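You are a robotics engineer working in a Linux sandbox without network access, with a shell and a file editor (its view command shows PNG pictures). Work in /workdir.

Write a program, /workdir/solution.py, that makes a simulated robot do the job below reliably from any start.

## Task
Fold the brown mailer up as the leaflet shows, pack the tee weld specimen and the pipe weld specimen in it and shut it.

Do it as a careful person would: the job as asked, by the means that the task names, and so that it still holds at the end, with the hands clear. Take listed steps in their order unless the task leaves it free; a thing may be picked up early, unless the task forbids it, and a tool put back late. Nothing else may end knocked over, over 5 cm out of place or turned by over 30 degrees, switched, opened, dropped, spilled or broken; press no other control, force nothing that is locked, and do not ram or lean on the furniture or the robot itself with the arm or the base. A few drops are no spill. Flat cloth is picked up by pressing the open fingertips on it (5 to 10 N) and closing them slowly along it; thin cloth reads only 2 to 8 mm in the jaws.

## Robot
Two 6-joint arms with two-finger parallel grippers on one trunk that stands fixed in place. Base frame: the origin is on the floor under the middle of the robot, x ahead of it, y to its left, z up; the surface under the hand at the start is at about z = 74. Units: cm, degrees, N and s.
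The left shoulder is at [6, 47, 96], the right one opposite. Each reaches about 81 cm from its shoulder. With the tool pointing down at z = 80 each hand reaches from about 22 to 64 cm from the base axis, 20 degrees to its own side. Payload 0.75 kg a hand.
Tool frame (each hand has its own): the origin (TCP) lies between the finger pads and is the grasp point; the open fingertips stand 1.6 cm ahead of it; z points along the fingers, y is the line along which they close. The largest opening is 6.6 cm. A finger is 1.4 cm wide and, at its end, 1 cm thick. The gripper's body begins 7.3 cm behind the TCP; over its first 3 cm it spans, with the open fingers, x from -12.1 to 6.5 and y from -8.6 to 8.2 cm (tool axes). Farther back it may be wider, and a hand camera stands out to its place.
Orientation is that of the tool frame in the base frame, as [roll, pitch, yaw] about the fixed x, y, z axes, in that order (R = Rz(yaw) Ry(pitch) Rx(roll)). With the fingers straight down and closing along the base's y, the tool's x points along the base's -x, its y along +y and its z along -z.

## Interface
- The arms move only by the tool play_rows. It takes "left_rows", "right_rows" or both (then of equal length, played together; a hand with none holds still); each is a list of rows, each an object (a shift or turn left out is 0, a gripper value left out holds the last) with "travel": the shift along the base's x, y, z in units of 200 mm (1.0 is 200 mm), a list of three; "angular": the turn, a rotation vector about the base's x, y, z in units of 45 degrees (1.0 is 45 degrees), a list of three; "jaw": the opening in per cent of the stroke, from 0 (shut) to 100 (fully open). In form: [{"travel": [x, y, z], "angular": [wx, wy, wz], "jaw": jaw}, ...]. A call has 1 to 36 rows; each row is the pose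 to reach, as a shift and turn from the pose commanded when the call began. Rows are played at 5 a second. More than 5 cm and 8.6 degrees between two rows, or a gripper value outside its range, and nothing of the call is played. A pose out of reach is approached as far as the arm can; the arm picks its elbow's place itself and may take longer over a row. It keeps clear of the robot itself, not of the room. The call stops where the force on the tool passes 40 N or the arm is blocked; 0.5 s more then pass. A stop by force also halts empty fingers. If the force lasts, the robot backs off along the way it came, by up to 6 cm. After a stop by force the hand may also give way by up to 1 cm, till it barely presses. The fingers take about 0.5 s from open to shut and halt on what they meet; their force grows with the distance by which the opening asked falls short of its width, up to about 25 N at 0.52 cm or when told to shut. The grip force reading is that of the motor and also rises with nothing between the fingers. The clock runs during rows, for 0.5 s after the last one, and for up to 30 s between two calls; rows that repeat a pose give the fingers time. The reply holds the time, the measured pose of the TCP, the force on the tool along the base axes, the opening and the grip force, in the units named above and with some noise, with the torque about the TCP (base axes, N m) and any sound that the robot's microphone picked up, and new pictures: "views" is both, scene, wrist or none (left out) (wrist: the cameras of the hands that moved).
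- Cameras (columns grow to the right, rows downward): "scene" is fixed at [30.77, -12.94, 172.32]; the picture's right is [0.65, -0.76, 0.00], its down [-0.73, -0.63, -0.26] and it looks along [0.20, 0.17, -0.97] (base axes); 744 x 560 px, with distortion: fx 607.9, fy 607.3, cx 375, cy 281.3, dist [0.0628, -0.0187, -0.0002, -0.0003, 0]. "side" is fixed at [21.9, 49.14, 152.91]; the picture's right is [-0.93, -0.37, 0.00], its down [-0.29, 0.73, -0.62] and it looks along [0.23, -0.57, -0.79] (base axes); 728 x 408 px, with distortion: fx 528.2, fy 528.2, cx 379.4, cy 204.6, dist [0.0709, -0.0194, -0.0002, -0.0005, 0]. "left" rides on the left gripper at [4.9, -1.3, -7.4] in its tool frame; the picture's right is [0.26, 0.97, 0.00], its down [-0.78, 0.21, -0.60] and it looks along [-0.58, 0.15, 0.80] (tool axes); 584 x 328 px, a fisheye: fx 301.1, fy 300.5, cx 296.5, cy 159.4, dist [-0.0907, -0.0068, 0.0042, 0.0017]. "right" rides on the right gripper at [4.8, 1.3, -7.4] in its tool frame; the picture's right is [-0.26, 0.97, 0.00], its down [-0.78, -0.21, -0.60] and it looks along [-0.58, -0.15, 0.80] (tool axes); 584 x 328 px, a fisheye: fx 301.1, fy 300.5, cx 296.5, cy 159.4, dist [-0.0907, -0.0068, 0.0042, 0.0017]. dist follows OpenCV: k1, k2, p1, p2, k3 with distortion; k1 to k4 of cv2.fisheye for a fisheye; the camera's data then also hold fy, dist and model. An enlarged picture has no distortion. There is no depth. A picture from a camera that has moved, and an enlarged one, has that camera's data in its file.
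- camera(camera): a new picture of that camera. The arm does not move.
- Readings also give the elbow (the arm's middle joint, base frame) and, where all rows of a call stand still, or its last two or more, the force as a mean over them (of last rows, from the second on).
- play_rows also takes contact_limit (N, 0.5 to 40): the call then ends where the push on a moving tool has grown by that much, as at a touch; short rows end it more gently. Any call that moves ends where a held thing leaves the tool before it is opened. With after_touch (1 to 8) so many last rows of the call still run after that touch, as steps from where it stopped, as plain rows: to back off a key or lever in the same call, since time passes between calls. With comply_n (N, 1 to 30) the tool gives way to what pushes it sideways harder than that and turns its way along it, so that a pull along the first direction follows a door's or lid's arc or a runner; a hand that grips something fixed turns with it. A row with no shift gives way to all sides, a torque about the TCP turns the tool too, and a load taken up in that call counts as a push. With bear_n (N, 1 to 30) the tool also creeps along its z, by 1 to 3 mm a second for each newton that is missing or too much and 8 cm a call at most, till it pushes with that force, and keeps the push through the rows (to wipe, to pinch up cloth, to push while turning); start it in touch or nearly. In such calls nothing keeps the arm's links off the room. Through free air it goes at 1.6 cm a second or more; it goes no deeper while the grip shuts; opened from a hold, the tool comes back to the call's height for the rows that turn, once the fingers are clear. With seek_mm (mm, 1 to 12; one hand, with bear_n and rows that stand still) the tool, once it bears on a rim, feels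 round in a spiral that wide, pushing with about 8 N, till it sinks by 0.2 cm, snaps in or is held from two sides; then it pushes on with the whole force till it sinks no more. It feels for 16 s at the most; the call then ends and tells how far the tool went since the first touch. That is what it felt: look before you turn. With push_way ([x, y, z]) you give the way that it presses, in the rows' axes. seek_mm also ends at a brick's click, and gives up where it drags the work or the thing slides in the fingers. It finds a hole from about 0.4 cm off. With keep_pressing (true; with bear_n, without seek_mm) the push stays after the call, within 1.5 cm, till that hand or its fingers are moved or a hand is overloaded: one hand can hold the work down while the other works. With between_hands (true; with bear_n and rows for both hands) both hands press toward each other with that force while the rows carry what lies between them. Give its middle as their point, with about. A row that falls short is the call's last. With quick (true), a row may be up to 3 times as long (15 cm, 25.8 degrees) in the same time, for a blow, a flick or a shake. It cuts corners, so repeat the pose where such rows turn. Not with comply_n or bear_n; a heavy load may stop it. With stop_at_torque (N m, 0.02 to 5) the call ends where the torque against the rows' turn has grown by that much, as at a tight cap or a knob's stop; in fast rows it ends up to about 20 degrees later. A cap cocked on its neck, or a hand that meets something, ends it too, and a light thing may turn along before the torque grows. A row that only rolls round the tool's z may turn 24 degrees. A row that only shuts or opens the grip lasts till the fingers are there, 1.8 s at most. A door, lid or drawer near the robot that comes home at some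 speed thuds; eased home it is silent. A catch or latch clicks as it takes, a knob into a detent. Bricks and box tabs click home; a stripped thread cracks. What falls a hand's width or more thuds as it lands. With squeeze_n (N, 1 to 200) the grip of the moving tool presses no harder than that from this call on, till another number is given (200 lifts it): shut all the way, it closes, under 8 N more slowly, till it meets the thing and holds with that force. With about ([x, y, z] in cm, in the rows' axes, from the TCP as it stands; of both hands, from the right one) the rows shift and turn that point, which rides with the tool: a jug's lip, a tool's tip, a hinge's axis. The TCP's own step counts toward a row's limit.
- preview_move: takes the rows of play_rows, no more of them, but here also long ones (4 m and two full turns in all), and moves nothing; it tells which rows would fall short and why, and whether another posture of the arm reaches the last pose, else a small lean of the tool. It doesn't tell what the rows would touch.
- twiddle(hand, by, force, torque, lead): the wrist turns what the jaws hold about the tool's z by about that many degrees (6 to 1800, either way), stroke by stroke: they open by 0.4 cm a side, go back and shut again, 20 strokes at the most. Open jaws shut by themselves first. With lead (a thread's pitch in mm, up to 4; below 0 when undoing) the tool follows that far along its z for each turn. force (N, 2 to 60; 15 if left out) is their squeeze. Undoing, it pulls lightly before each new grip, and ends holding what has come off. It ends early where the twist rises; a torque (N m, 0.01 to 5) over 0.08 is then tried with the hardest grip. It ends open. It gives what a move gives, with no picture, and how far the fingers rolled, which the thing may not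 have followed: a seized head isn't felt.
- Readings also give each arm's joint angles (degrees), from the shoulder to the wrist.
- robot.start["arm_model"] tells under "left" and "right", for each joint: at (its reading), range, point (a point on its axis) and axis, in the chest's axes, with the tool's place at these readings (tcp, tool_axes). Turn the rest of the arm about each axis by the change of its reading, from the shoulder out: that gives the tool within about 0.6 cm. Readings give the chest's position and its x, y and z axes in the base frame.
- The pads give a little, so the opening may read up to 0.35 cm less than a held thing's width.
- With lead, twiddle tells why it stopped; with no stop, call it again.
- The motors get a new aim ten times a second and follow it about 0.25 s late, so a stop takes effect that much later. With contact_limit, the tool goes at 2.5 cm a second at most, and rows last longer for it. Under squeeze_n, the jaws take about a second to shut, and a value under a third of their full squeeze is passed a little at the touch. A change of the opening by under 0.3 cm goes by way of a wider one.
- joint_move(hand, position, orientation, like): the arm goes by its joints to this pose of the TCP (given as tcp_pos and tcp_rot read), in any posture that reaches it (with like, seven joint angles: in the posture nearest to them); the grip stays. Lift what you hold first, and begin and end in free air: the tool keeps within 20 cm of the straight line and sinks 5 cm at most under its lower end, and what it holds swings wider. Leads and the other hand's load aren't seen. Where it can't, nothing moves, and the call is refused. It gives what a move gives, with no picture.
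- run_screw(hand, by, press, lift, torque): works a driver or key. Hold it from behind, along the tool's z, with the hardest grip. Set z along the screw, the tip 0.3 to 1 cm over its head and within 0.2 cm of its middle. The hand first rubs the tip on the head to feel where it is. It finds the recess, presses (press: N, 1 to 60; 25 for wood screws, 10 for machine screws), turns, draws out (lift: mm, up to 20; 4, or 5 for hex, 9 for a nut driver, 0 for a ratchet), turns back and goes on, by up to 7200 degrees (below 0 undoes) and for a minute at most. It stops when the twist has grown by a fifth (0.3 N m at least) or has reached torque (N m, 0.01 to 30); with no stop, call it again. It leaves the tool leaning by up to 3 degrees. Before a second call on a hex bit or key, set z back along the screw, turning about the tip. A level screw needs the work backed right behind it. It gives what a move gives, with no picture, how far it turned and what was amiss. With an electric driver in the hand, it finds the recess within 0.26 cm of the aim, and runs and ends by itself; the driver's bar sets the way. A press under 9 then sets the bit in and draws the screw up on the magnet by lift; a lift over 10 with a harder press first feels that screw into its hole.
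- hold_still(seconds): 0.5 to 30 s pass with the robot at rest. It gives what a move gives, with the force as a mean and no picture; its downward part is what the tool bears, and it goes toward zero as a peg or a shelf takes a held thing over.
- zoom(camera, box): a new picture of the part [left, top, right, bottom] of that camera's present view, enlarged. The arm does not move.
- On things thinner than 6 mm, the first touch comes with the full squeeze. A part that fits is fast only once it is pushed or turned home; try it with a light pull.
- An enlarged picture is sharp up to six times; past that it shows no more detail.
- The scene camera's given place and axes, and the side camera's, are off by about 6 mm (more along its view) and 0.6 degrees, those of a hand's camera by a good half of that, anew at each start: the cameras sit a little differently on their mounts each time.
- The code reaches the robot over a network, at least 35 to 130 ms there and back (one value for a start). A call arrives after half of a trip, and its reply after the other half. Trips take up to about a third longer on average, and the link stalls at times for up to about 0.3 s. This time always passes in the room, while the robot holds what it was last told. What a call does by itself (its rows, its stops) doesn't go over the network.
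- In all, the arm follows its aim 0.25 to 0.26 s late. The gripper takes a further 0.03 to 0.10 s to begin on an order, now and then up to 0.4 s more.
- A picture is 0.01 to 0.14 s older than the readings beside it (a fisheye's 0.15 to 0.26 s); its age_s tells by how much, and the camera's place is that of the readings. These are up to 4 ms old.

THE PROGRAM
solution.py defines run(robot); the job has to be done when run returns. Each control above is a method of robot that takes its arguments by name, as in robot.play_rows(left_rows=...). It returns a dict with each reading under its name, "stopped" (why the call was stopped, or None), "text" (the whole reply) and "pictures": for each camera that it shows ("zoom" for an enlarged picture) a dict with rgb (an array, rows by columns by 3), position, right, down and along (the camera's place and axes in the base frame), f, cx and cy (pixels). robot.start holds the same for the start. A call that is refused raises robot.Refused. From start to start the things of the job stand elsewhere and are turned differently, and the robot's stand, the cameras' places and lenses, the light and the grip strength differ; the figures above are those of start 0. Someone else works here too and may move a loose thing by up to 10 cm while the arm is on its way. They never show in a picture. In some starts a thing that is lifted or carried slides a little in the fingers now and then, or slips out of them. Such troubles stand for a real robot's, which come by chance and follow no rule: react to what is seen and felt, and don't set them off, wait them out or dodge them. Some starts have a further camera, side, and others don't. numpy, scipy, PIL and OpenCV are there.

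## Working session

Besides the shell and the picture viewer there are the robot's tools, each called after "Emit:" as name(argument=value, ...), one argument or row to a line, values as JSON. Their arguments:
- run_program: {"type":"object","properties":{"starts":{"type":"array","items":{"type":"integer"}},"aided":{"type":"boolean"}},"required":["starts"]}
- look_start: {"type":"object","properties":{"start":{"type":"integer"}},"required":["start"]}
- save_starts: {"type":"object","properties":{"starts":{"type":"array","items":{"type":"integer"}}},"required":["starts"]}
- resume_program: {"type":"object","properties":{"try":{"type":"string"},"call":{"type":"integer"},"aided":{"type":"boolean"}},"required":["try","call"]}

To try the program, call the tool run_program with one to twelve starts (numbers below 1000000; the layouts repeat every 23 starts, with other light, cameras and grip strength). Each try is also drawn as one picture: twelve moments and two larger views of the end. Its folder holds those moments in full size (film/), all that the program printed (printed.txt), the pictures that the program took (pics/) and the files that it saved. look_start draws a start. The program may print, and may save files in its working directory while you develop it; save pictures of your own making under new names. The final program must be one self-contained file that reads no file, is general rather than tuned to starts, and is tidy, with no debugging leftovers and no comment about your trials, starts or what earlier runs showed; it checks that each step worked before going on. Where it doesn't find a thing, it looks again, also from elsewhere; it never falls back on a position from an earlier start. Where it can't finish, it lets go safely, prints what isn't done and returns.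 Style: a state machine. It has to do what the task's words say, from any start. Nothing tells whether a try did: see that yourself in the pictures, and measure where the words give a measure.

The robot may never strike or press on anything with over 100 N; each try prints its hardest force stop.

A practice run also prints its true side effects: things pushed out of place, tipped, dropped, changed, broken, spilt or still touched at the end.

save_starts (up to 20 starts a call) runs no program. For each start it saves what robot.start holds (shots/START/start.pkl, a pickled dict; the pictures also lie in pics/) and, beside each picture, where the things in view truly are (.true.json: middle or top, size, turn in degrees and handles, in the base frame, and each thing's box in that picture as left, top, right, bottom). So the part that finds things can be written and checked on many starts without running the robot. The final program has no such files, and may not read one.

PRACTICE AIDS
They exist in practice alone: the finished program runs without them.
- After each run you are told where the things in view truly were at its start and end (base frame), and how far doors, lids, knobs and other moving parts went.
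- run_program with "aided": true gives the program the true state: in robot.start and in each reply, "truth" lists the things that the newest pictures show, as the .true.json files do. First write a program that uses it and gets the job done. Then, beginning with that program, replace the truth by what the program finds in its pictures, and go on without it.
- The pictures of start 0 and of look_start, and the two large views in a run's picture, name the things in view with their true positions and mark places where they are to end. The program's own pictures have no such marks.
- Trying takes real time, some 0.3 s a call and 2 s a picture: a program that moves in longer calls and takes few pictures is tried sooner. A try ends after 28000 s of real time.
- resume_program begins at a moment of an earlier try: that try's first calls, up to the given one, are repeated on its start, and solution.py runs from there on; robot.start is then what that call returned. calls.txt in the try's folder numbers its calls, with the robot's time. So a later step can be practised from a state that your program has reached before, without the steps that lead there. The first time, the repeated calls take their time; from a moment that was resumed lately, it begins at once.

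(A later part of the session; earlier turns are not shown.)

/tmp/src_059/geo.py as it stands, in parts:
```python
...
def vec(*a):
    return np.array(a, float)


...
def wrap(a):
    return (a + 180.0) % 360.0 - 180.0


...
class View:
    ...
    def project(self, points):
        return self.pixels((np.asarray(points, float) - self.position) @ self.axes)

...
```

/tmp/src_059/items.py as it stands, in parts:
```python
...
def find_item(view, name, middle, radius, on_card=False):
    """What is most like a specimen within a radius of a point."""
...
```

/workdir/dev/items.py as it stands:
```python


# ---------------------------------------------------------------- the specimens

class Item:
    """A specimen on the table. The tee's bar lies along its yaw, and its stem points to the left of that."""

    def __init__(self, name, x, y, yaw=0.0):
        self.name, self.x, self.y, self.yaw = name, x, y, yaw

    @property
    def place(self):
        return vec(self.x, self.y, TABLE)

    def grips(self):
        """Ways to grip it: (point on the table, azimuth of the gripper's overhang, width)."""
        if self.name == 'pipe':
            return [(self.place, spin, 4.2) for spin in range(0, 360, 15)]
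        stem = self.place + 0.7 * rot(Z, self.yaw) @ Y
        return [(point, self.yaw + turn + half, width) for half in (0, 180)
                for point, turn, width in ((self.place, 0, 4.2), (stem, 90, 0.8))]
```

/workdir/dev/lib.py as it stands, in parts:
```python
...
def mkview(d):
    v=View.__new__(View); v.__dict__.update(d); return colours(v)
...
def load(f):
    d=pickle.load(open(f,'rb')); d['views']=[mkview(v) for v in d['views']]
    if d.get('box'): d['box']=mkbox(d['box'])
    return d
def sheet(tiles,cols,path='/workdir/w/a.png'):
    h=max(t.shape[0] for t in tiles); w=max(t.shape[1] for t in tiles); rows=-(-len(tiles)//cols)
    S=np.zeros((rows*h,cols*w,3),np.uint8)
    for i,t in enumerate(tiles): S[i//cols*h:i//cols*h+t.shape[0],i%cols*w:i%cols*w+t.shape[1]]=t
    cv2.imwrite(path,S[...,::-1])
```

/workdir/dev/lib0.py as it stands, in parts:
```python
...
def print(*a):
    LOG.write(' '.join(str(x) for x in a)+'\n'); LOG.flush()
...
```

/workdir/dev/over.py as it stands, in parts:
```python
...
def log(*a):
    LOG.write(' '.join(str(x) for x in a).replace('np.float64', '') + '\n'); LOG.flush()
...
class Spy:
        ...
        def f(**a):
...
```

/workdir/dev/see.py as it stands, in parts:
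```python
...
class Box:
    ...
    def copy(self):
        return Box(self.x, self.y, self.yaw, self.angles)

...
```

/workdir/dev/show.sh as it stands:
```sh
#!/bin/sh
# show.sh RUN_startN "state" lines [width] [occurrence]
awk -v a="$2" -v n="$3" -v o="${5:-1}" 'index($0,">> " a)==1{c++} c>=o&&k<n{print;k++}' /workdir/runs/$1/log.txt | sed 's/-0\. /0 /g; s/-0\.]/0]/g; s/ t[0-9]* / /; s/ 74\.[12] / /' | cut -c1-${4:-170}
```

```bash
cd /workdir; dev/show.sh 066_start134 "folding the back wall" 20 170 1 | tail -16; dev/show.sh 066_start134 "locking the right side" 34 190 1 | tail -30;  grep -E "^LOOK|back=" runs/066_start134/log.txt | sed -n '/#37[0-9] q/,$p' | grep LOOK | cut -c1-150
```

```text
  press #299 l[-17.9 0. 0.2] e[0.3 0. 0.9] g6.5 F23 |
  set_back #300 r[6.1 20.4 7.] e[-0.1 -0.4 -0.4] g0.0 (l F[-4. -4. 22.] e[0.3 0. 0.9]) |
  set_back.sweep #301 r[6.5 -3.7 14.] e[0.3 0.5 -0.1] g0.0 (l F[-1. -4. 19.] e[0.4 0.2 0.9]) | box(35.8 -0.5 74.5 -95 2) lid=6
  set_back #302 r[6.4 3.3 4.6] e[0.2 0.4 0] g0.0 (l F[-3. -3. 20.] e[0.4 0.2 0.9]) | box(35.7 -0.5 -95 0) back=100 lid=0
  set_back.sweep #303 r[6.3 1.3 3.1] e[0.1 0.5 0.5] g0.0 (l F[-3. -4. 19.] e[0.4 0.2 0.9]) | back=131
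  set_back #304 r[6.2 1.2 2.7] e[0. 0.6 0.7] g0.0 (l F[-2. -4. 19.] e[0.4 0.2 0.9]) | back=136
  set_back #305 r[6.1 1.3 2.4] e[-0.1 0.9 1.2] g0.0 (l F[-2. -4. 19.] e[0.4 0.2 0.9]) | bearR=-3 back=138 bearL=-3
  set_back.sweep #307 r[6.3 6.3 4.4] e[0.1 0. -0.2] g0.0 (l F[-2. -2. 18.] e[0.4 0.3 0.9]) | box(35.4 -0.6 -96 0) bearR=-1 back=83 bearL=-1
  set_back #308 r[21. 0.1 9.8] e[0. 0.1 -0.2] g0.0 (l F[-3. -3. 18.] e[0.4 0.3 0.9]) |
  set_back.rise #309 l[-18.2 0.1 11.2] e[0. 0.1 -0.2] g6.5 |
  look.travel #310 r[22.1 -4.4 19.] e[0. 0.1 0] g6.5 l[-22. -4.5 18.9] e[0 0. -0.1] g6.5 |
LOOK #314 q[0.57] (34.6 -0.4 -96) floor=0 back=85 | err
>> folding the right ears #314 t611
  hold_wall #315 l[2.6 -5.3 7.8] e[0. 0. 0.1] g4.0 |
  hold_wall #318 l[2.6 -5.3 3.1] e[0. 0 -0.1] g0.6 |
  hold_wall #319 l[2.6 -5.2 3.1] e[0. 0.1 0] g0.2 |
  straighten_back.travel #379 r[14.5 7.9 4.5] e[0.2 -0.1 -0.3] g0.0 | box(36.3 -0.5 -96 0)
  straighten_back #380 r[7.4 7.8 3.6] e[0.1 -0.2 -0.2] g0.0 |
  straighten_back #381 r[7.5 6.2 4.1] e[0.2 0.3 -0.2] g0.0 | back=87
  straighten_back #382 r[15.3 8.1 4.6] e[0. 0.1 -0.2] g0.0 | back=84
  raise_side.travel #383 r[24.2 -1.7 1.3] e[0.1 0.3 -0.1] g0.0 |
  raise_side #384 l[-6. -5.2 3.7] e[0.1 0.1 0] g0.2 | box(36.3 -0.3 75.7 -96 10)
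  raise_side #385 r[20.3 -2.2 1.1] e[0.1 -0.2 0] g0.0 |
  raise_side #386 l[-5.4 -5.2 3.2] e[0.1 0.1 0.1] g0.2 | box(36.3 -0.4 -96 1) innerR=4 topR=5 outerR=9 back=82
  raise_side.sweep #387 r[10.5 -1.6 9.9] e[0.1 0.4 0] g0.0 | outerR=85 bearR=88 front=87
  roll_side #388 l[-5.4 -5.2 3.2] e[0.1 0 0.] g0.2 |
  roll_side #390 r[7.8 -1.7 2.4] e[-0.1 0.2 0.2] g3.5 | innerR=67 topR=77 outerR=90 bearR=90
  roll_side #391 r[8.1 -1.9 1.3] e[-0.2 0.1 0.] g3.0 | innerR=78
  roll_side #392 r[8.4 -1.9 1.2] e[-0.1 0.1 -0.1] g2.4 | innerR=84 topR=80
!! #393 stopped in row 3 (right hand): the held thing left the tool; the commanded pose is now the []
  roll_side #395 r[9. -1.9 1.2] e[0. 0.1 -0.2] g0.9 | innerR=111 topR=69
  press_side #396 r[9.1 -2. 1.3] e[0.1 0. -0.2] g0.9 |
  press_side #397 r[9.1 -2. 1.3] e[0.1 0. -0.1] g0.8 |
  press_side #398 r[8.9 -1.8 0.8] e[0 0.2 0.5] g0.9 | innerR=107 topR=73
  press_side #399 r[9.4 -2.1 1.7] e[0.4 -0.1 -0.8] g1.0 | box(36.1 -0.9 74.6 -97 3)
  press_side #400 r[9.4 -2. 1.7] e[0.4 0 -0.7] g0.9 |
  press_side #401 r[9. -1.8 0.9] e[0. 0.2 0.1] g0.9 | box(36.3 -0.5 74.3 -97 0) front=89
  press_side #402 r[9.4 -2. 2.1] e[0.4 0 -0.8] g1.1 | box(36.1 -1.0 74.8 -97 4)
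  press_side #403 r[9.5 -2. 2.1] e[0.5 0 -0.8] g1.0 |
  press_side #404 r[9.1 -1.8 1.1] e[0.1 0.2 0.1] g0.9 | box(36.4 -0.5 74.4 -97 0)
  press_side #405 r[8.9 -3. 8.8] e[-0.1 0.1 -0.1] g2.5 | innerR=64 topR=44 outerR=52 bearR=84
  press_side.travel #406 r[22.3 -2.1 19.1] e[0 0.1 0.1] g6.6 |
  leave_wall #407 l[-5.4 -5.3 14.3] e[0.1 0.1 0.1] g4.0 | box(36.4 -0.6 -96 0) front=86
  look.travel #408 r[22.4 -2.1 19.1] e[0. 0 0.1] g6.6 l[-21.4 -6.6 19.4] e[0 0.2 0.4] g6.5 |
LOOK #412 q[0.7] (35.7 -0.5 -96) outerR=51 innerR=54 | err
!! not reached: locking the right side
LOOK #373 q[0.73] (35.4 -0.4 -96) outerL=40 | err
LOOK #412 q[0.7] (35.7 -0.5 -96) outerR=51 innerR=54 | err
LOOK #446 q[0.7] (35.9 -0.7 -97) outerR=51 innerR=56 | err
LOOK #457 q[0.71] (36.3 -0.1 -91)  | err
LOOK #492 q[0.7] (36.3 -0.4 -91) outerR=51 innerR=56 | err
LOOK #527 q[0.69] (36.5 -0.6 -91) outerR=51 innerR=57 | err
LOOK #561 q[0.7] (36.7 -0.8 -92) outerR=51 innerR=57 | err
```

```bash
cd /workdir; cat > dev/walls.py <<'E'
import glob,re,pickle,sys,os
for run in sorted(sum((glob.glob('/workdir/runs/%s_*'%r) for r in sys.argv[1:]),[])):
    L=open(run+'/log.txt').read(); o=run[-12:].replace('_start',' ')+' '
    for seg in L.split('>> ')[1:]:
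        name=seg.split(' #')[0]; m=re.search(r'LOOK #(\d+) .*',seg)
        if not m: continue
        n=int(m.group(1)); f=[p for p in (run+'/look%03d.pkl'%k for k in range(n,n-7,-1)) if os.path.exists(p)]
        if not f: continue
        t=pickle.load(open(f[0],'rb'))['truth']
        w=re.match(r'folding the (front|back) wall',name)
        if w: w=w.group(1); o+='%s %.0f/%s%s '%(w[0],t[w],re.search(w+r'=(-?\d+)',m.group(0)).group(1),'!' if 'force on' in seg else '')
        if name.startswith('raising the left'): o+='| f%.0f b%.0f '%(t['front'],t['back'])
        if name.startswith('locking'): o+=name[12].upper()+('-' if 'not reached' in seg else '+')+('c' if 'click' in seg else '')+' '
    print(o)
E
python3 dev/walls.py 059 065 066
```

```text
/059 60 
/059 62 f 87/86 b 62/57 b 89/89 | f86 b85 R+c L+c 
/059 63 
/059 65 f 87/88 b 84/84 | f86 b80 R- R+c L+ 
/059 66 f 78/95! b 89/88 | f78 b79 R+c L- L- L+c 
/059 67 f 87/85 b 88/89 | f86 b83 R+c L+c 
/059 71 f 87/86 b 88/88 | f86 b85 R+c L+c 
/059 72 f 86/85 b 88/88 | f86 b84 R+c L+c 
/059 74 
/059 78 
065 100 f 80/80! f 89/89 b 54/54 b 90/86 | f86 b83 R+c L+c 
065 102 f 86/85 b 88/89 | f86 b82 R+c L+c 
065 103 f 88/88 b 92/87 | f86 b84 R+c L+c 
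065 104 f 88/86 b 88/90 | f86 b84 R+c L+c 
065 105 f 88/88 b 88/88 | f86 b84 R+c L+c 
065 107 f 88/88 b 87/87 | f86 b83 R+c L+c 
065 110 f 89/86 b 91/89 | f86 b86 R-c R+ L+c 
065 114 f 88/86 b 88/88 | f86 b84 R+c L+c 
/065 92 f 88/87 b 92/88 | f86 b86 R+c L+c 
/065 93 f 83/157! b 86/86 | f83 b81 R- R+c L+c 
/065 96 f 80/80! f 88/96 b 86/85 | f86 b82 R+c L+c 
/065 99 f 88/89 b 89/87 
066 117 f 87/87 b 88/87 | f86 b84 R+c L+c 
066 118 f 83/82 f 85/83 b 88/89 | f85 b83 R+c L+c 
066 120 f 84/84 f 85/85 b 89/87 | f86 b84 R+c L+c 
066 121 f 86/85 b 86/86 | f86 b83 R+c L+c 
066 122 f 86/85 b 87/86 | f86 b82 R+c L+c 
066 124 f 85/85 b 88/89 | f86 b84 R+c L+c 
066 129 f 86/85 b 89/89 | f86 b84 R+c L+c 
066 131 f 86/83 f 86/84 b 89/89 | f85 b84 R+c L+c 
066 132 f 85/82 f 86/83 b 89/89 | f86 b85 R+c L+c 
066 134 f 85/83 f 86/85 b 83/85 | f86 b80 R- R- R- R- R- 
066 135 f 85/83! f 85/84 b 90/89 | f86 b84 R- R+c L+c 
066 136 f 86/84 f 85/85! b 88/88 | f86 b84 R+c L+c 
```

```bash
cd /workdir; python3 - <<'E'
import glob,pickle
for run in ('066_start117','066_start124','066_start129','065_start103','066_start134'):
    o=''
    for p in sorted(glob.glob('runs/%s/look*.pkl'%run)):
        d=pickle.load(open(p,'rb')); t=d['truth']
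        if t['back']>60 and t.get('innerL',0)<50: o+='%s:%.1f/%.1f '%((d['loose'] or ['-'])[-1],t['front'],t['back'])
    print(run,o[:200])
E
dev/show.sh 066_start124 "folding the right ears" 22 150 1 | grep -E "fold_ear"; dev/show.sh 066_start135 "locking the right side" 36 170 1 | tail -22
```

```text
066_start117 back:85.8/88.4 bearR:86.6/81.9 bearL:84.2/84.7 outerL:85.7/83.8 innerR:89.0/86.0 
066_start124 back:85.4/88.5 bearR:85.6/82.3 bearL:85.8/84.6 outerL:85.8/84.2 innerR:88.7/85.9 
066_start129 back:85.5/89.0 bearR:85.8/83.9 bearL:85.9/83.7 outerL:85.9/83.5 innerR:88.6/85.7 
065_start103 back:87.7/92.2 bearR:86.3/83.6 bearL:85.9/84.9 outerL:85.8/84.3 innerR:89.0/86.7 
066_start134 back:85.4/83.2 bearR:85.9/80.9 bearL:86.0/80.6 outerL:86.0/79.8 innerR:86.1/81.3 innerR:86.1/81.8 -:85.6/80.0 innerR:86.1/81.5 innerR:86.1/82.3 innerR:86.1/81.7 
  fold_ear #225 r[13.2 -8.5 2.2] e[0.2 -0.3 0] g0.0 |
  fold_ear.sweep #226 r[7.4 -2.8 2.5] e[0.5 0.3 -0.1] g0.0 | box(37.0 0.0 -91 0) back=87 fearR=150
  fold_ear.sweep #228 r[10.5 -2.4 2.7] e[0 0 0.] g0.0 | fearR=89
  fold_ear #229 r[19.9 0.1 8.2] e[-0.1 0.1 0.2] g0.0 |
  fold_ear #230 r[12.3 8.7 2.1] e[-0.1 -0.2 -0.1] g0.0 |
  fold_ear.sweep #231 r[7.3 3.4 2.5] e[0.4 0.2 -0.1] g0.0 | bearR=144
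  fold_ear.sweep #233 r[10.8 2.3 2.6] e[0.1 -0.1 0] g0.0 | bearR=85 back=82
  fold_ear #234 r[19.9 0.2 8.1] e[-0.1 0.2 0.1] g0.0 |
  fold_ear #245 l[-13. -8.4 2.3] e[-0.1 -0.2 0.] g0.0 |
  fold_ear.sweep #246 l[-7.4 -2.7 2.6] e[-0.5 0.4 0] g0.0 | box(37.4 -0.5 -93 0) fearL=149
  fold_ear.sweep #248 l[-10.5 -2.5 2.5] e[0 -0.2 -0.1] g0.0 | fearL=89
  roll_side #312 r[7.7 -1.9 2.5] e[-0.2 0.1 0.2] g3.7 | outerR=90 topR=99 innerR=41 back=86 front=89
  roll_side #313 r[8. -1.9 1.6] e[-0.2 0.1 0.4] g3.0 | innerR=56
  roll_side #314 r[8.4 -1.9 1.5] e[-0.2 0.1 0.3] g2.4 | topR=93 innerR=69
  roll_side #315 r[8.9 -1.7 1.7] e[-0.1 0.3 0.3] g1.0 | box(38.0 0.3 -89 0) topR=69 innerR=110
  press_side #316 r[9. -1.7 1.7] e[0. 0.3 0.3] g0.9 |
  press_side #317 r[9. -1.7 1.7] e[0. 0.3 0.3] g0.9 |
  press_side #318 r[9. -1.6 1.7] e[0 0.4 1.4] g0.9 F27 | topR=71
  press_side #319 r[9.3 -2. 1.8] e[0.3 0. -0.6] g0.9 | box(37.7 -0.1 -89 1)
  press_side #320 r[9.3 -2. 1.9] e[0.3 0. -0.5] g0.9 |
  press_side #321 r[9.1 -1.8 1.6] e[0.1 0.2 0.9] g0.8 F26 |
  press_side #322 r[9.4 -1.9 2.1] e[0.4 0.1 -0.8] g0.8 |
  press_side #323 r[9.4 -1.9 2.2] e[0.4 0.1 -0.7] g0.8 |
  press_side #324 r[9.1 -1.7 1.7] e[0.1 0.3 0.7] g0.8 | box(38.0 0.1 -89 0)
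  press_side #325 r[9. -2.9 8.9] e[0. 0.2 0] g2.5 | topR=76 innerR=103
  press_side.travel #326 r[21.8 -4.8 19.1] e[-0.1 0.1 0.1] g6.6 |
  leave_wall #327 l[-5.5 -5.4 14.1] e[0. 0 0] g4.0 |
  look.travel #328 r[21.9 -4.9 19.1] e[0 0 0.1] g6.6 l[-22. -4.2 19.2] e[0.1 -0.1 0.2] g6.6 |
LOOK #332 q[0.67] (37.9 0.3 -89) outerR=90 innerR=86 | err topR+17 innerR-16
!! not reached: locking the right side
>> locking the right side #332 t749
  hold_wall #333 l[-5.4 -5.1 8.] e[0.1 0.2 0.3] g4.0 |
  hold_wall #338 l[-5.5 -5.6 3.1] e[0. -0.3 0] g0.6 | box(37.7 0.2 -88 0)
```

```bash
cd /workdir; cat dev/lib.py; sed -n 1,100p src/items.py; dev/show.sh 066_start121 "packing the tee" 22 150 1 | grep -v "^  "; ls runs/066_start121/hand* | head -8; ls runs/066_start132/hand*  runs/066_start136/hand* | tr '\n' ' '
```

```text
import pickle,sys,glob,time
exec(''.join(open(f'/workdir/src/{p}.py').read() for p in 'geo arm see cali room fit items hands folds pack states'.split()))
np.set_printoptions(precision=2,suppress=True,linewidth=180)
def mkview(d):
    v=View.__new__(View); v.__dict__.update(d); return colours(v)
def mkbox(d):
    b=Box(d['x'],d['y'],d['yaw']); b.angles.update(d['angles']); return b
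def load(f):
    d=pickle.load(open(f,'rb')); d['views']=[mkview(v) for v in d['views']]
    if d.get('box'): d['box']=mkbox(d['box'])
    return d
def sheet(tiles,cols,path='/workdir/w/a.png'):
    h=max(t.shape[0] for t in tiles); w=max(t.shape[1] for t in tiles); rows=-(-len(tiles)//cols)
    S=np.zeros((rows*h,cols*w,3),np.uint8)
    for i,t in enumerate(tiles): S[i//cols*h:i//cols*h+t.shape[0],i%cols*w:i%cols*w+t.shape[1]]=t
    cv2.imwrite(path,S[...,::-1])


# ---------------------------------------------------------------- the specimens and the table

class Item:
    """A specimen that lies flat. The tee's bar lies along its yaw, and its stem points to the left of that."""

    def __init__(self, name, x, y, yaw=0.0, merit=0.0):
        self.name, self.x, self.y, self.yaw, self.merit = name, x, y, yaw, merit

    @property
    def place(self):
        return vec(self.x, self.y, TABLE)

    def grips(self):
        """Ways to grip it: (point on the table, azimuth of the gripper's overhang, width)."""
        if self.name == 'pipe':
            return [(self.place, spin, 4.2) for spin in range(0, 360, 15)]
        stem = self.place + 0.5 * rot(Z, self.yaw) @ Y
        return [(point, self.yaw + turn + half, width) for half in (0, 180)
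                for point, turn, width in ((self.place, 0, 4.2), (stem, 90, 0.8))]


HEIGHT = 1.6
# how dark the shade round its foot is, how bright its top may be, its radius with that shade, and a sure match
LOOKS = {'tee': (1.3, (-0.4, 0.3), 3.6, 0.73), 'pipe': (1.6, (-1.0,), 3.2, 0.57)}
ON_CARD = {'tee': (0.0, (1.6,), 3.2, 0.66), 'pipe': (0.0, (2.5,), 2.7, 0.62)}


def details(image, step):
    return cv2.GaussianBlur(image, (0, 0), 0.12 / step) - cv2.GaussianBlur(image, (0, 0), 0.7 / step)


def likeness(name, yaw, eye, grid, step):
    """A specimen as the eye sees it, drawn in the plane of its top: that top, its sides, and the shade round its foot."""
    def cover(down, welds):
        x, y = ((grid + (grid - eye[:2]) * down / eye[2]) @ rot(Z, yaw)[:2, :2]).transpose(2, 0, 1)
        if name == 'pipe':
            depth = 0.23 - np.abs(np.hypot(x, y) - 1.87)
        else:
            depth = np.max([np.minimum(2.5 - np.abs(x), 0.4 - np.abs(y + 1.7)), np.minimum(0.4 - np.abs(x), 2.1 - np.abs(y)),
                            np.minimum(welds - np.hypot(x, y + 1.3), y + 1.3)], 0)
        return np.clip(0.5 + depth / step, 0, 1).astype(np.float32)

    layers = [cover(down, 1.2) for down in np.linspace(0, HEIGHT, 4)]
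    top, figure = cover(0, 0), np.max(layers, 0)
    return top, figure - top, cv2.GaussianBlur(layers[-1], (0, 0), 0.8 / step) * (1 - figure)


def match_item(view, name, middle, half, step, yaws, on_card):
    """A specimen's best place within half of a point, and by how much that is better than a sure match.

    On the table it shows by its brightness and its shade, on card by being grey.
    """
    dark, gleams, radius, sure = (ON_CARD if on_card else LOOKS)[name]
    z, n, m = TABLE + HEIGHT + CARD * on_card, int((half + 4) / step), int(4 / step)
    grid = np.mgrid[-n:n + 1, -n:n + 1].transpose(1, 2, 0) * step
    pixels = view.project(np.dstack([grid + middle[:2], np.full(grid.shape[:2], z)]))
    brown, used = sample(view.brown, pixels), view.inside(pixels).astype(np.float32)
    image = -np.clip(brown, 0, 1) if on_card else np.log(sample(view.light, pixels) + 0.15)
    if not on_card:
        card = cv2.erode((brown > 0.55).astype(np.uint8), np.ones((int(1.2 / step),) * 2))
        used *= cv2.dilate(card, np.ones((int(1.7 / step),) * 2)) == 0
    around = cv2.GaussianBlur(image * used, (0, 0), 1 / step) / (cv2.GaussianBlur(used, (0, 0), 1 / step) + 1e-4)
    image = details(np.where(used > 0, image, around), step) * used
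    patch = grid[n - m:n + m + 1, n - m:n + m + 1]
    disc = (np.linalg.norm(patch, axis=2) < radius).astype(np.float32)
    noise = 0.06 if on_card else 0.02
    energy = np.sqrt(np.maximum(cv2.matchTemplate(image * image, disc, cv2.TM_CCORR), 0) + noise ** 2 * disc.sum())
    found = []
    for yaw in yaws if name == 'tee' else [0]:
        top, sides, shade = likeness(name, yaw, view.position - (*middle[:2], z), patch, step)
        for gleam in gleams:
            model = details(gleam * top + (sides if on_card else -sides) - dark * shade, step) * disc
            score = cv2.matchTemplate(image, model / np.linalg.norm(model), cv2.TM_CCORR) / energy
            i, j = np.unravel_index(score.argmax(), score.shape)
            found.append(Item(name, *grid[i + m, j + m] + middle[:2], yaw, score[i, j] - sure))
    return max(found, key=merit)


def merit(item):
    return item.merit


def find_item(view, name, middle, radius, on_card=False):
    """What is most like a specimen within a radius of a point."""
    tile = 4 if view.fisheye else 9
    steps = np.arange(tile - radius, radius, 2 * tile)
    spots = [middle + vec(x, y, 0) for x in steps for y in steps]
    found = [match_item(view, name, spot, tile, 0.25, range(0, 360, 15), on_card) for spot in spots]
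    return max((match_item(view, name, item.place, 0.6, 0.1, item.yaw + np.arange(-10, 11, 2.5), on_card)
                for item in sorted(found, key=merit)[-3:]), key=merit)


def gaps(points, others):
    """Each point's distance, seen from above, from the nearest of the others."""
    if not len(others):
        return np.full(len(points), np.inf)
    return cKDTree(np.asarray(others)[:, :2]).query(np.asarray(points)[:, :2])[0]

>> packing the tee specimen #358 t807
CLOSE #361 tee(37.0 -37.3 138) m-0.00 err(0.0 -0.1 1)
CLOSE #364 err(9 9 9) none
CLOSE #368 tee(37.0 -37.3 138) m-0.02 err(0.0 -0.1 1)
CLOSE #371 err(9 9 9) none
CLOSE #375 tee(37.0 -37.3 138) m-0.02 err(0.0 -0.1 1)
CLOSE #378 err(9 9 9) none
!! trouble: the tee specimen is not where it was seen @ ['pack', 'pick']
runs/066_start121/hand078.pkl
runs/066_start121/hand081.pkl
runs/066_start121/hand361.pkl
runs/066_start121/hand364.pkl
runs/066_start121/hand368.pkl
runs/066_start121/hand371.pkl
runs/066_start121/hand375.pkl
runs/066_start121/hand378.pkl
runs/066_start132/hand078.pkl runs/066_start132/hand081.pkl runs/066_start132/hand093.pkl runs/066_start132/hand096.pkl runs/066_start132/hand384.pkl runs/066_start132/hand387.pkl runs/066_start132/hand391.pkl runs/066_start132/hand395.pkl runs/066_start132/hand406.pkl runs/066_start132/hand424.pkl runs/066_start132/hand427.pkl runs/066_start132/hand443.pkl runs/066_start132/hand451.pkl runs/066_start132/hand454.pkl runs/066_start132/hand473.pkl runs/066_start136/hand078.pkl runs/066_start136/hand081.pkl runs/066_start136/hand414.pkl runs/066_start136/hand417.pkl runs/066_start136/hand421.pkl runs/066_start136/hand425.pkl runs/066_start136/hand428.pkl runs/066_start136/hand444.pkl runs/066_start136/hand452.pkl runs/066_start136/hand455.pkl runs/066_start136/hand471.pkl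 
```

```bash
cd /workdir; cat > /tmp/c1.py <<'E'
exec(open('/workdir/dev/lib.py').read())
tiles=[]
for f in ('066_start121/hand361','066_start121/hand364','066_start132/hand384','066_start132/hand387','066_start136/hand414','066_start136/hand417'):
    d=load('/workdir/runs/%s.pkl'%f); v=d['views'][0]; t=d['truth']['tee']; it=d['items']['tee']
    s=find_item(v,'tee',vec(it['x'],it['y'],74),4); print(f,np.round(t[:3],1),round(s.x,1),round(s.y,1),s.yaw,round(s.merit,2))
    im=np.ascontiguousarray(v.rgb).astype(np.uint8).copy(); p=v.project(vec(t[0],t[1],75.6)); cv2.circle(im,tuple(p.astype(int).tolist()),3,(255,0,0),-1); tiles.append(im)
sheet(tiles,2)
E
python3 /tmp/c1.py
```

```text
066_start121/hand361 [ 37.  -37.2 136.2] 37.0 -37.3 137.5 -0.0
066_start121/hand364 [ 37.  -37.2 136.2] 37.0 -37.3 137.5 -0.1
066_start132/hand384 [ 48.  -26.3   7.7] 48.0 -26.2 7.5 0.16
066_start132/hand387 [ 42.4 -27.7  -7.3] 44.4 -29.6 260.0 -0.24
066_start136/hand414 [ 52.8 -26.7 -75.3] 52.8 -26.7 285.0 0.14
066_start136/hand417 [ 46.1 -28.4 -49.3] 56.8 -27.0 210.0 -0.41
```

View /workdir/w/a.png

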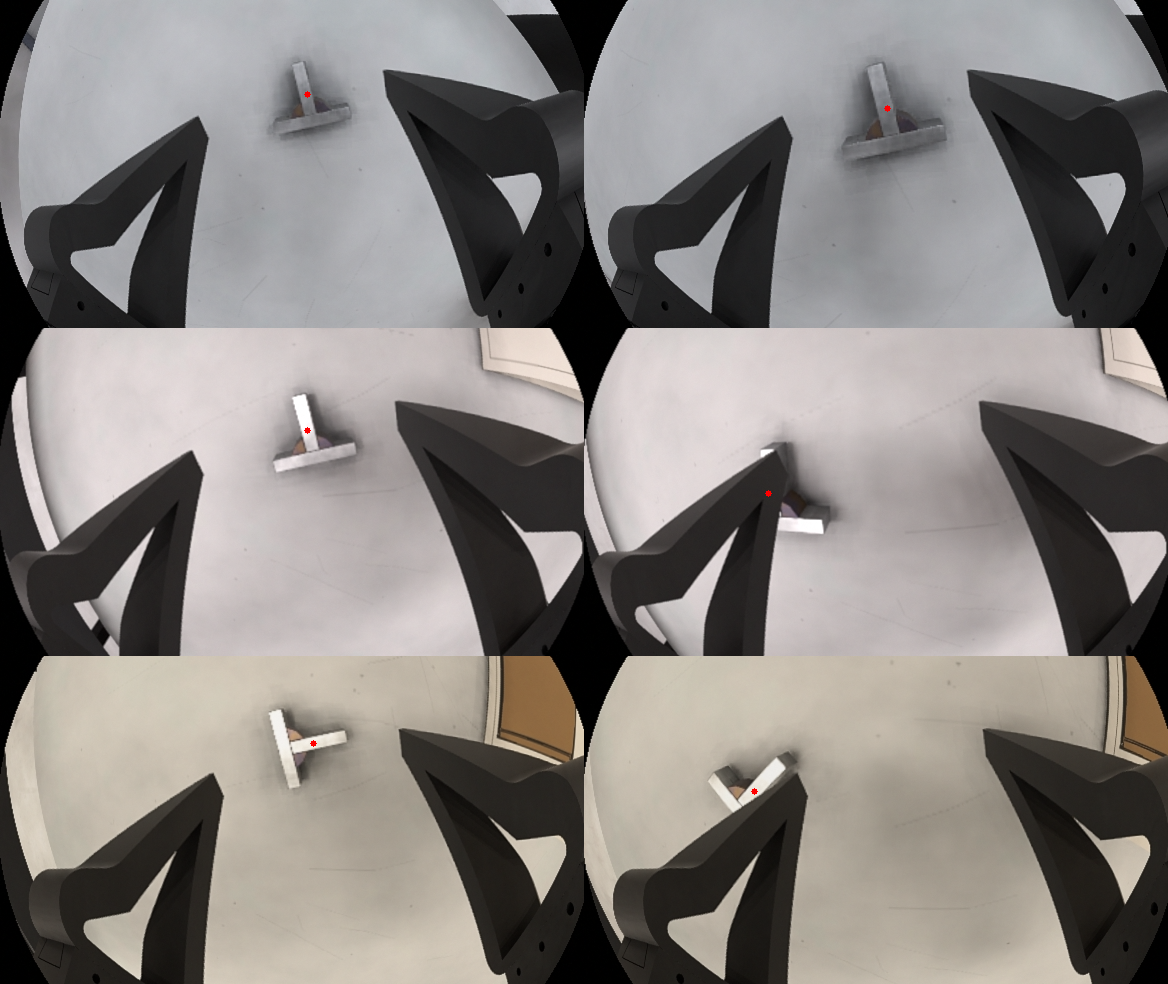

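```bash
cd /workdir; cat > /tmp/c2.py <<'E'
exec(open('/workdir/dev/lib.py').read())
rows=[]
for f in sorted(glob.glob('/workdir/runs/06[56]*/hand*.pkl')+glob.glob('/workdir/runs/05[79]*/hand*.pkl')):
    d=pickle.load(open(f,'rb'))
    if not d['caller'].startswith('hand_view') and 'close' not in d['caller']: continue
    v=mkview(d['views'][0]); 
    if abs(v.position[1])<9 and v.position[0]<42: continue
    n=min(d['items'],key=lambda k:np.hypot(d['items'][k]['x']-v.position[0],d['items'][k]['y']-v.position[1])); it=d['items'][n]; t=d['truth'][n]
    if not isinstance(t,tuple): continue
    s=find_item(v,n,vec(it['x'],it['y'],74),4); moved=np.hypot(t[0]-it['x'],t[1]-it['y'])
    rows.append((n,moved,s.merit,np.hypot(s.x-it['x'],s.y-it['y']),np.hypot(s.x-t[0],s.y-t[1]),abs(wrap(s.yaw-it['yaw'])),f[14:-4]))
pickle.dump(rows,open('/tmp/c2.pkl','wb'))
for n in ('tee','pipe'):
    a=[r for r in rows if r[0]==n and r[1]<1.5]; print(n,len(a),'in place: lowest',[(round(float(r[2]),2),round(float(r[3]),1),round(float(r[5]))) for r in sorted(a,key=lambda r:r[2]) if '121' not in r[6]][:8], 'max shift',max(r[3] for r in a).round(1))
    a=[r for r in rows if r[0]==n and r[4]>1]; print(n,len(a),'wrong: highest',[(round(float(r[2]),2),round(float(r[3]),1),round(float(r[5]))) for r in sorted(a,key=lambda r:-r[2])][:10])
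E
time python3 /tmp/c2.py; grep -h "^ITEMS" runs/06[56]*/log.txt | grep -o "[a-z]*([^)]*) m[-0-9.]*" | sed 's/(.*) m/ /' | sort -k1,1 -k2,2n | awk '{c[$1]++; if(c[$1]<=5) printf "%s %s; ",$1,$2}'
```

```text
tee 148 in place: lowest [(-0.04, 0.0, 0), (-0.01, 0.1, 0), (-0.0, 0.2, 2), (-0.0, 0.0, 2), (0.0, 0.0, 0), (0.01, 0.1, 0), (0.02, 0.0, 0), (0.03, 0.1, 0)] max shift 0.5
tee 7 wrong: highest [(-0.15, 5.5, 120), (-0.19, 5.3, 108), (-0.24, 5.0, 108), (-0.28, 4.0, 128), (-0.29, 5.8, 162), (-0.41, 3.9, 75), (-0.44, 4.9, 162)]
pipe 126 in place: lowest [(0.08, 0.1, 0), (0.09, 0.1, 0), (0.1, 0.1, 0), (0.11, 0.1, 0), (0.11, 0.0, 0), (0.11, 0.0, 0), (0.11, 0.0, 0), (0.11, 0.1, 0)] max shift 0.7
pipe 0 wrong: highest []
pipe 0.03; pipe 0.25; pipe 0.25; pipe 0.28; pipe 0.28; tee 0.13; tee 0.13; tee 0.14; tee 0.14; tee 0.14; 
real	1m12.660s
user	1m11.656s
sys	0m0.338s
```

```bash
cd /workdir; grep -h "^INSIDE" runs/06[56]*/log.txt | grep -o "[a-z]*([^)]*) m[-0-9.]*" | sed 's/(.*) m/ /' | sort -k1,1 -k2,2n | awk '{c[$1]++; if(c[$1]<=5) printf "%s %s; ",$1,$2}'; echo; dev/show.sh 066_start122 "making room" 22 330 1 | tail -16; grep "^cal\|table flat" runs/066_start122/log.txt
```

```text
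pipe 0.32; pipe 0.32; pipe 0.32; pipe 0.32; pipe 0.33; tee 0.16; tee 0.18; tee 0.18; tee 0.21; tee 0.21; 
  hover #82 r[15.6 19.1 4.4] e[0.1 0. 0.1] g6.6 |
  pick #85 r[15.5 19.1 0.3] e[0. 0. 0] g6.6 |
  pick #86 r[15.5 19.1 0.3] e[0. 0.1 0] g0.7 |
  pick #87 r[15.4 19. 3.] e[-0.1 -0.1 -0.3] g0.7 | tee(52.2 -32.6 77.5 -19 0)
  stow #88 r[19.8 14.4 0.3] e[-0.1 0. -0.1] g0.7 | tee(46.8 -35.8 74.9 -19 0)
!! #89 stopped in row 5 (right hand): the force on the tool passed its limit at 40 N (the reading []
   TEXT left_ft_force: [-0.9, 0.0, -0.8] / left_mean force: [-1.28, 0.05, -0.38] / left_torque: [0.05, 0.12, 0.02] / left_gripper_force: 0.0 / right_ft_force: [0.1, 0.2, 0.9] / right_mean force: [-3.5, -0.46, 7.45] / right_torque: [-0.03, 0.26, 0.11] / right_gripper_force: 0.1 / stopped in row 5 (right hand): the force on the to
  stow #91 r[19.7 13.8 0.3] e[0. -0.1 0] g5.7 |
!! trouble: stopped in row 5 (right hand): the force on the tool passed its limit at 40 N (the readings are from @ ['clear', 'stow']
  withdraw #92 r[21.8 13.8 10.] e[0 0. -0.1] g6.6 |
  withdraw #93 l[-47.6 -19. 28.4] e[0.1 0.2 0.1] g6.6 |
  look.travel #94 r[15. -0.9 19.3] e[-0.1 0. 0.3] g6.6 l[-27.8 -11.4 19.1] e[0 0. 0.1] g6.6 |
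LOOK #98 q[0.67] (37.1 -12.7 -104)  | err
  find_items.travel #99 l[-47.6 -18.9 18.1] e[0 0 0.1] g6.6 r[26.2 -0.7 18.2] e[0 0.2 0.2] g6.6 |
ITEMS #101 tee(45.8 -36.0 340) m0.21 err(-0.1 0.1 -0) pipe(52.0 21.2 0) m0.33 err(-0.0 -0.1 0)
>> squaring the blank #101 t155
cal [array([ 1.4, -0. ,  0. , -1.4, -1.1, -1.6]), array([-1.8, -0.3,  0.3,  3.5,  2.6, -0. ])] [ 37.03 -12.66  74.  ] -103.8 (37.6, -12.5, 74.1, -103.0, 0)
table flat [35.  0. 74.] leaflet 145 71.0 in way ['tee']
```

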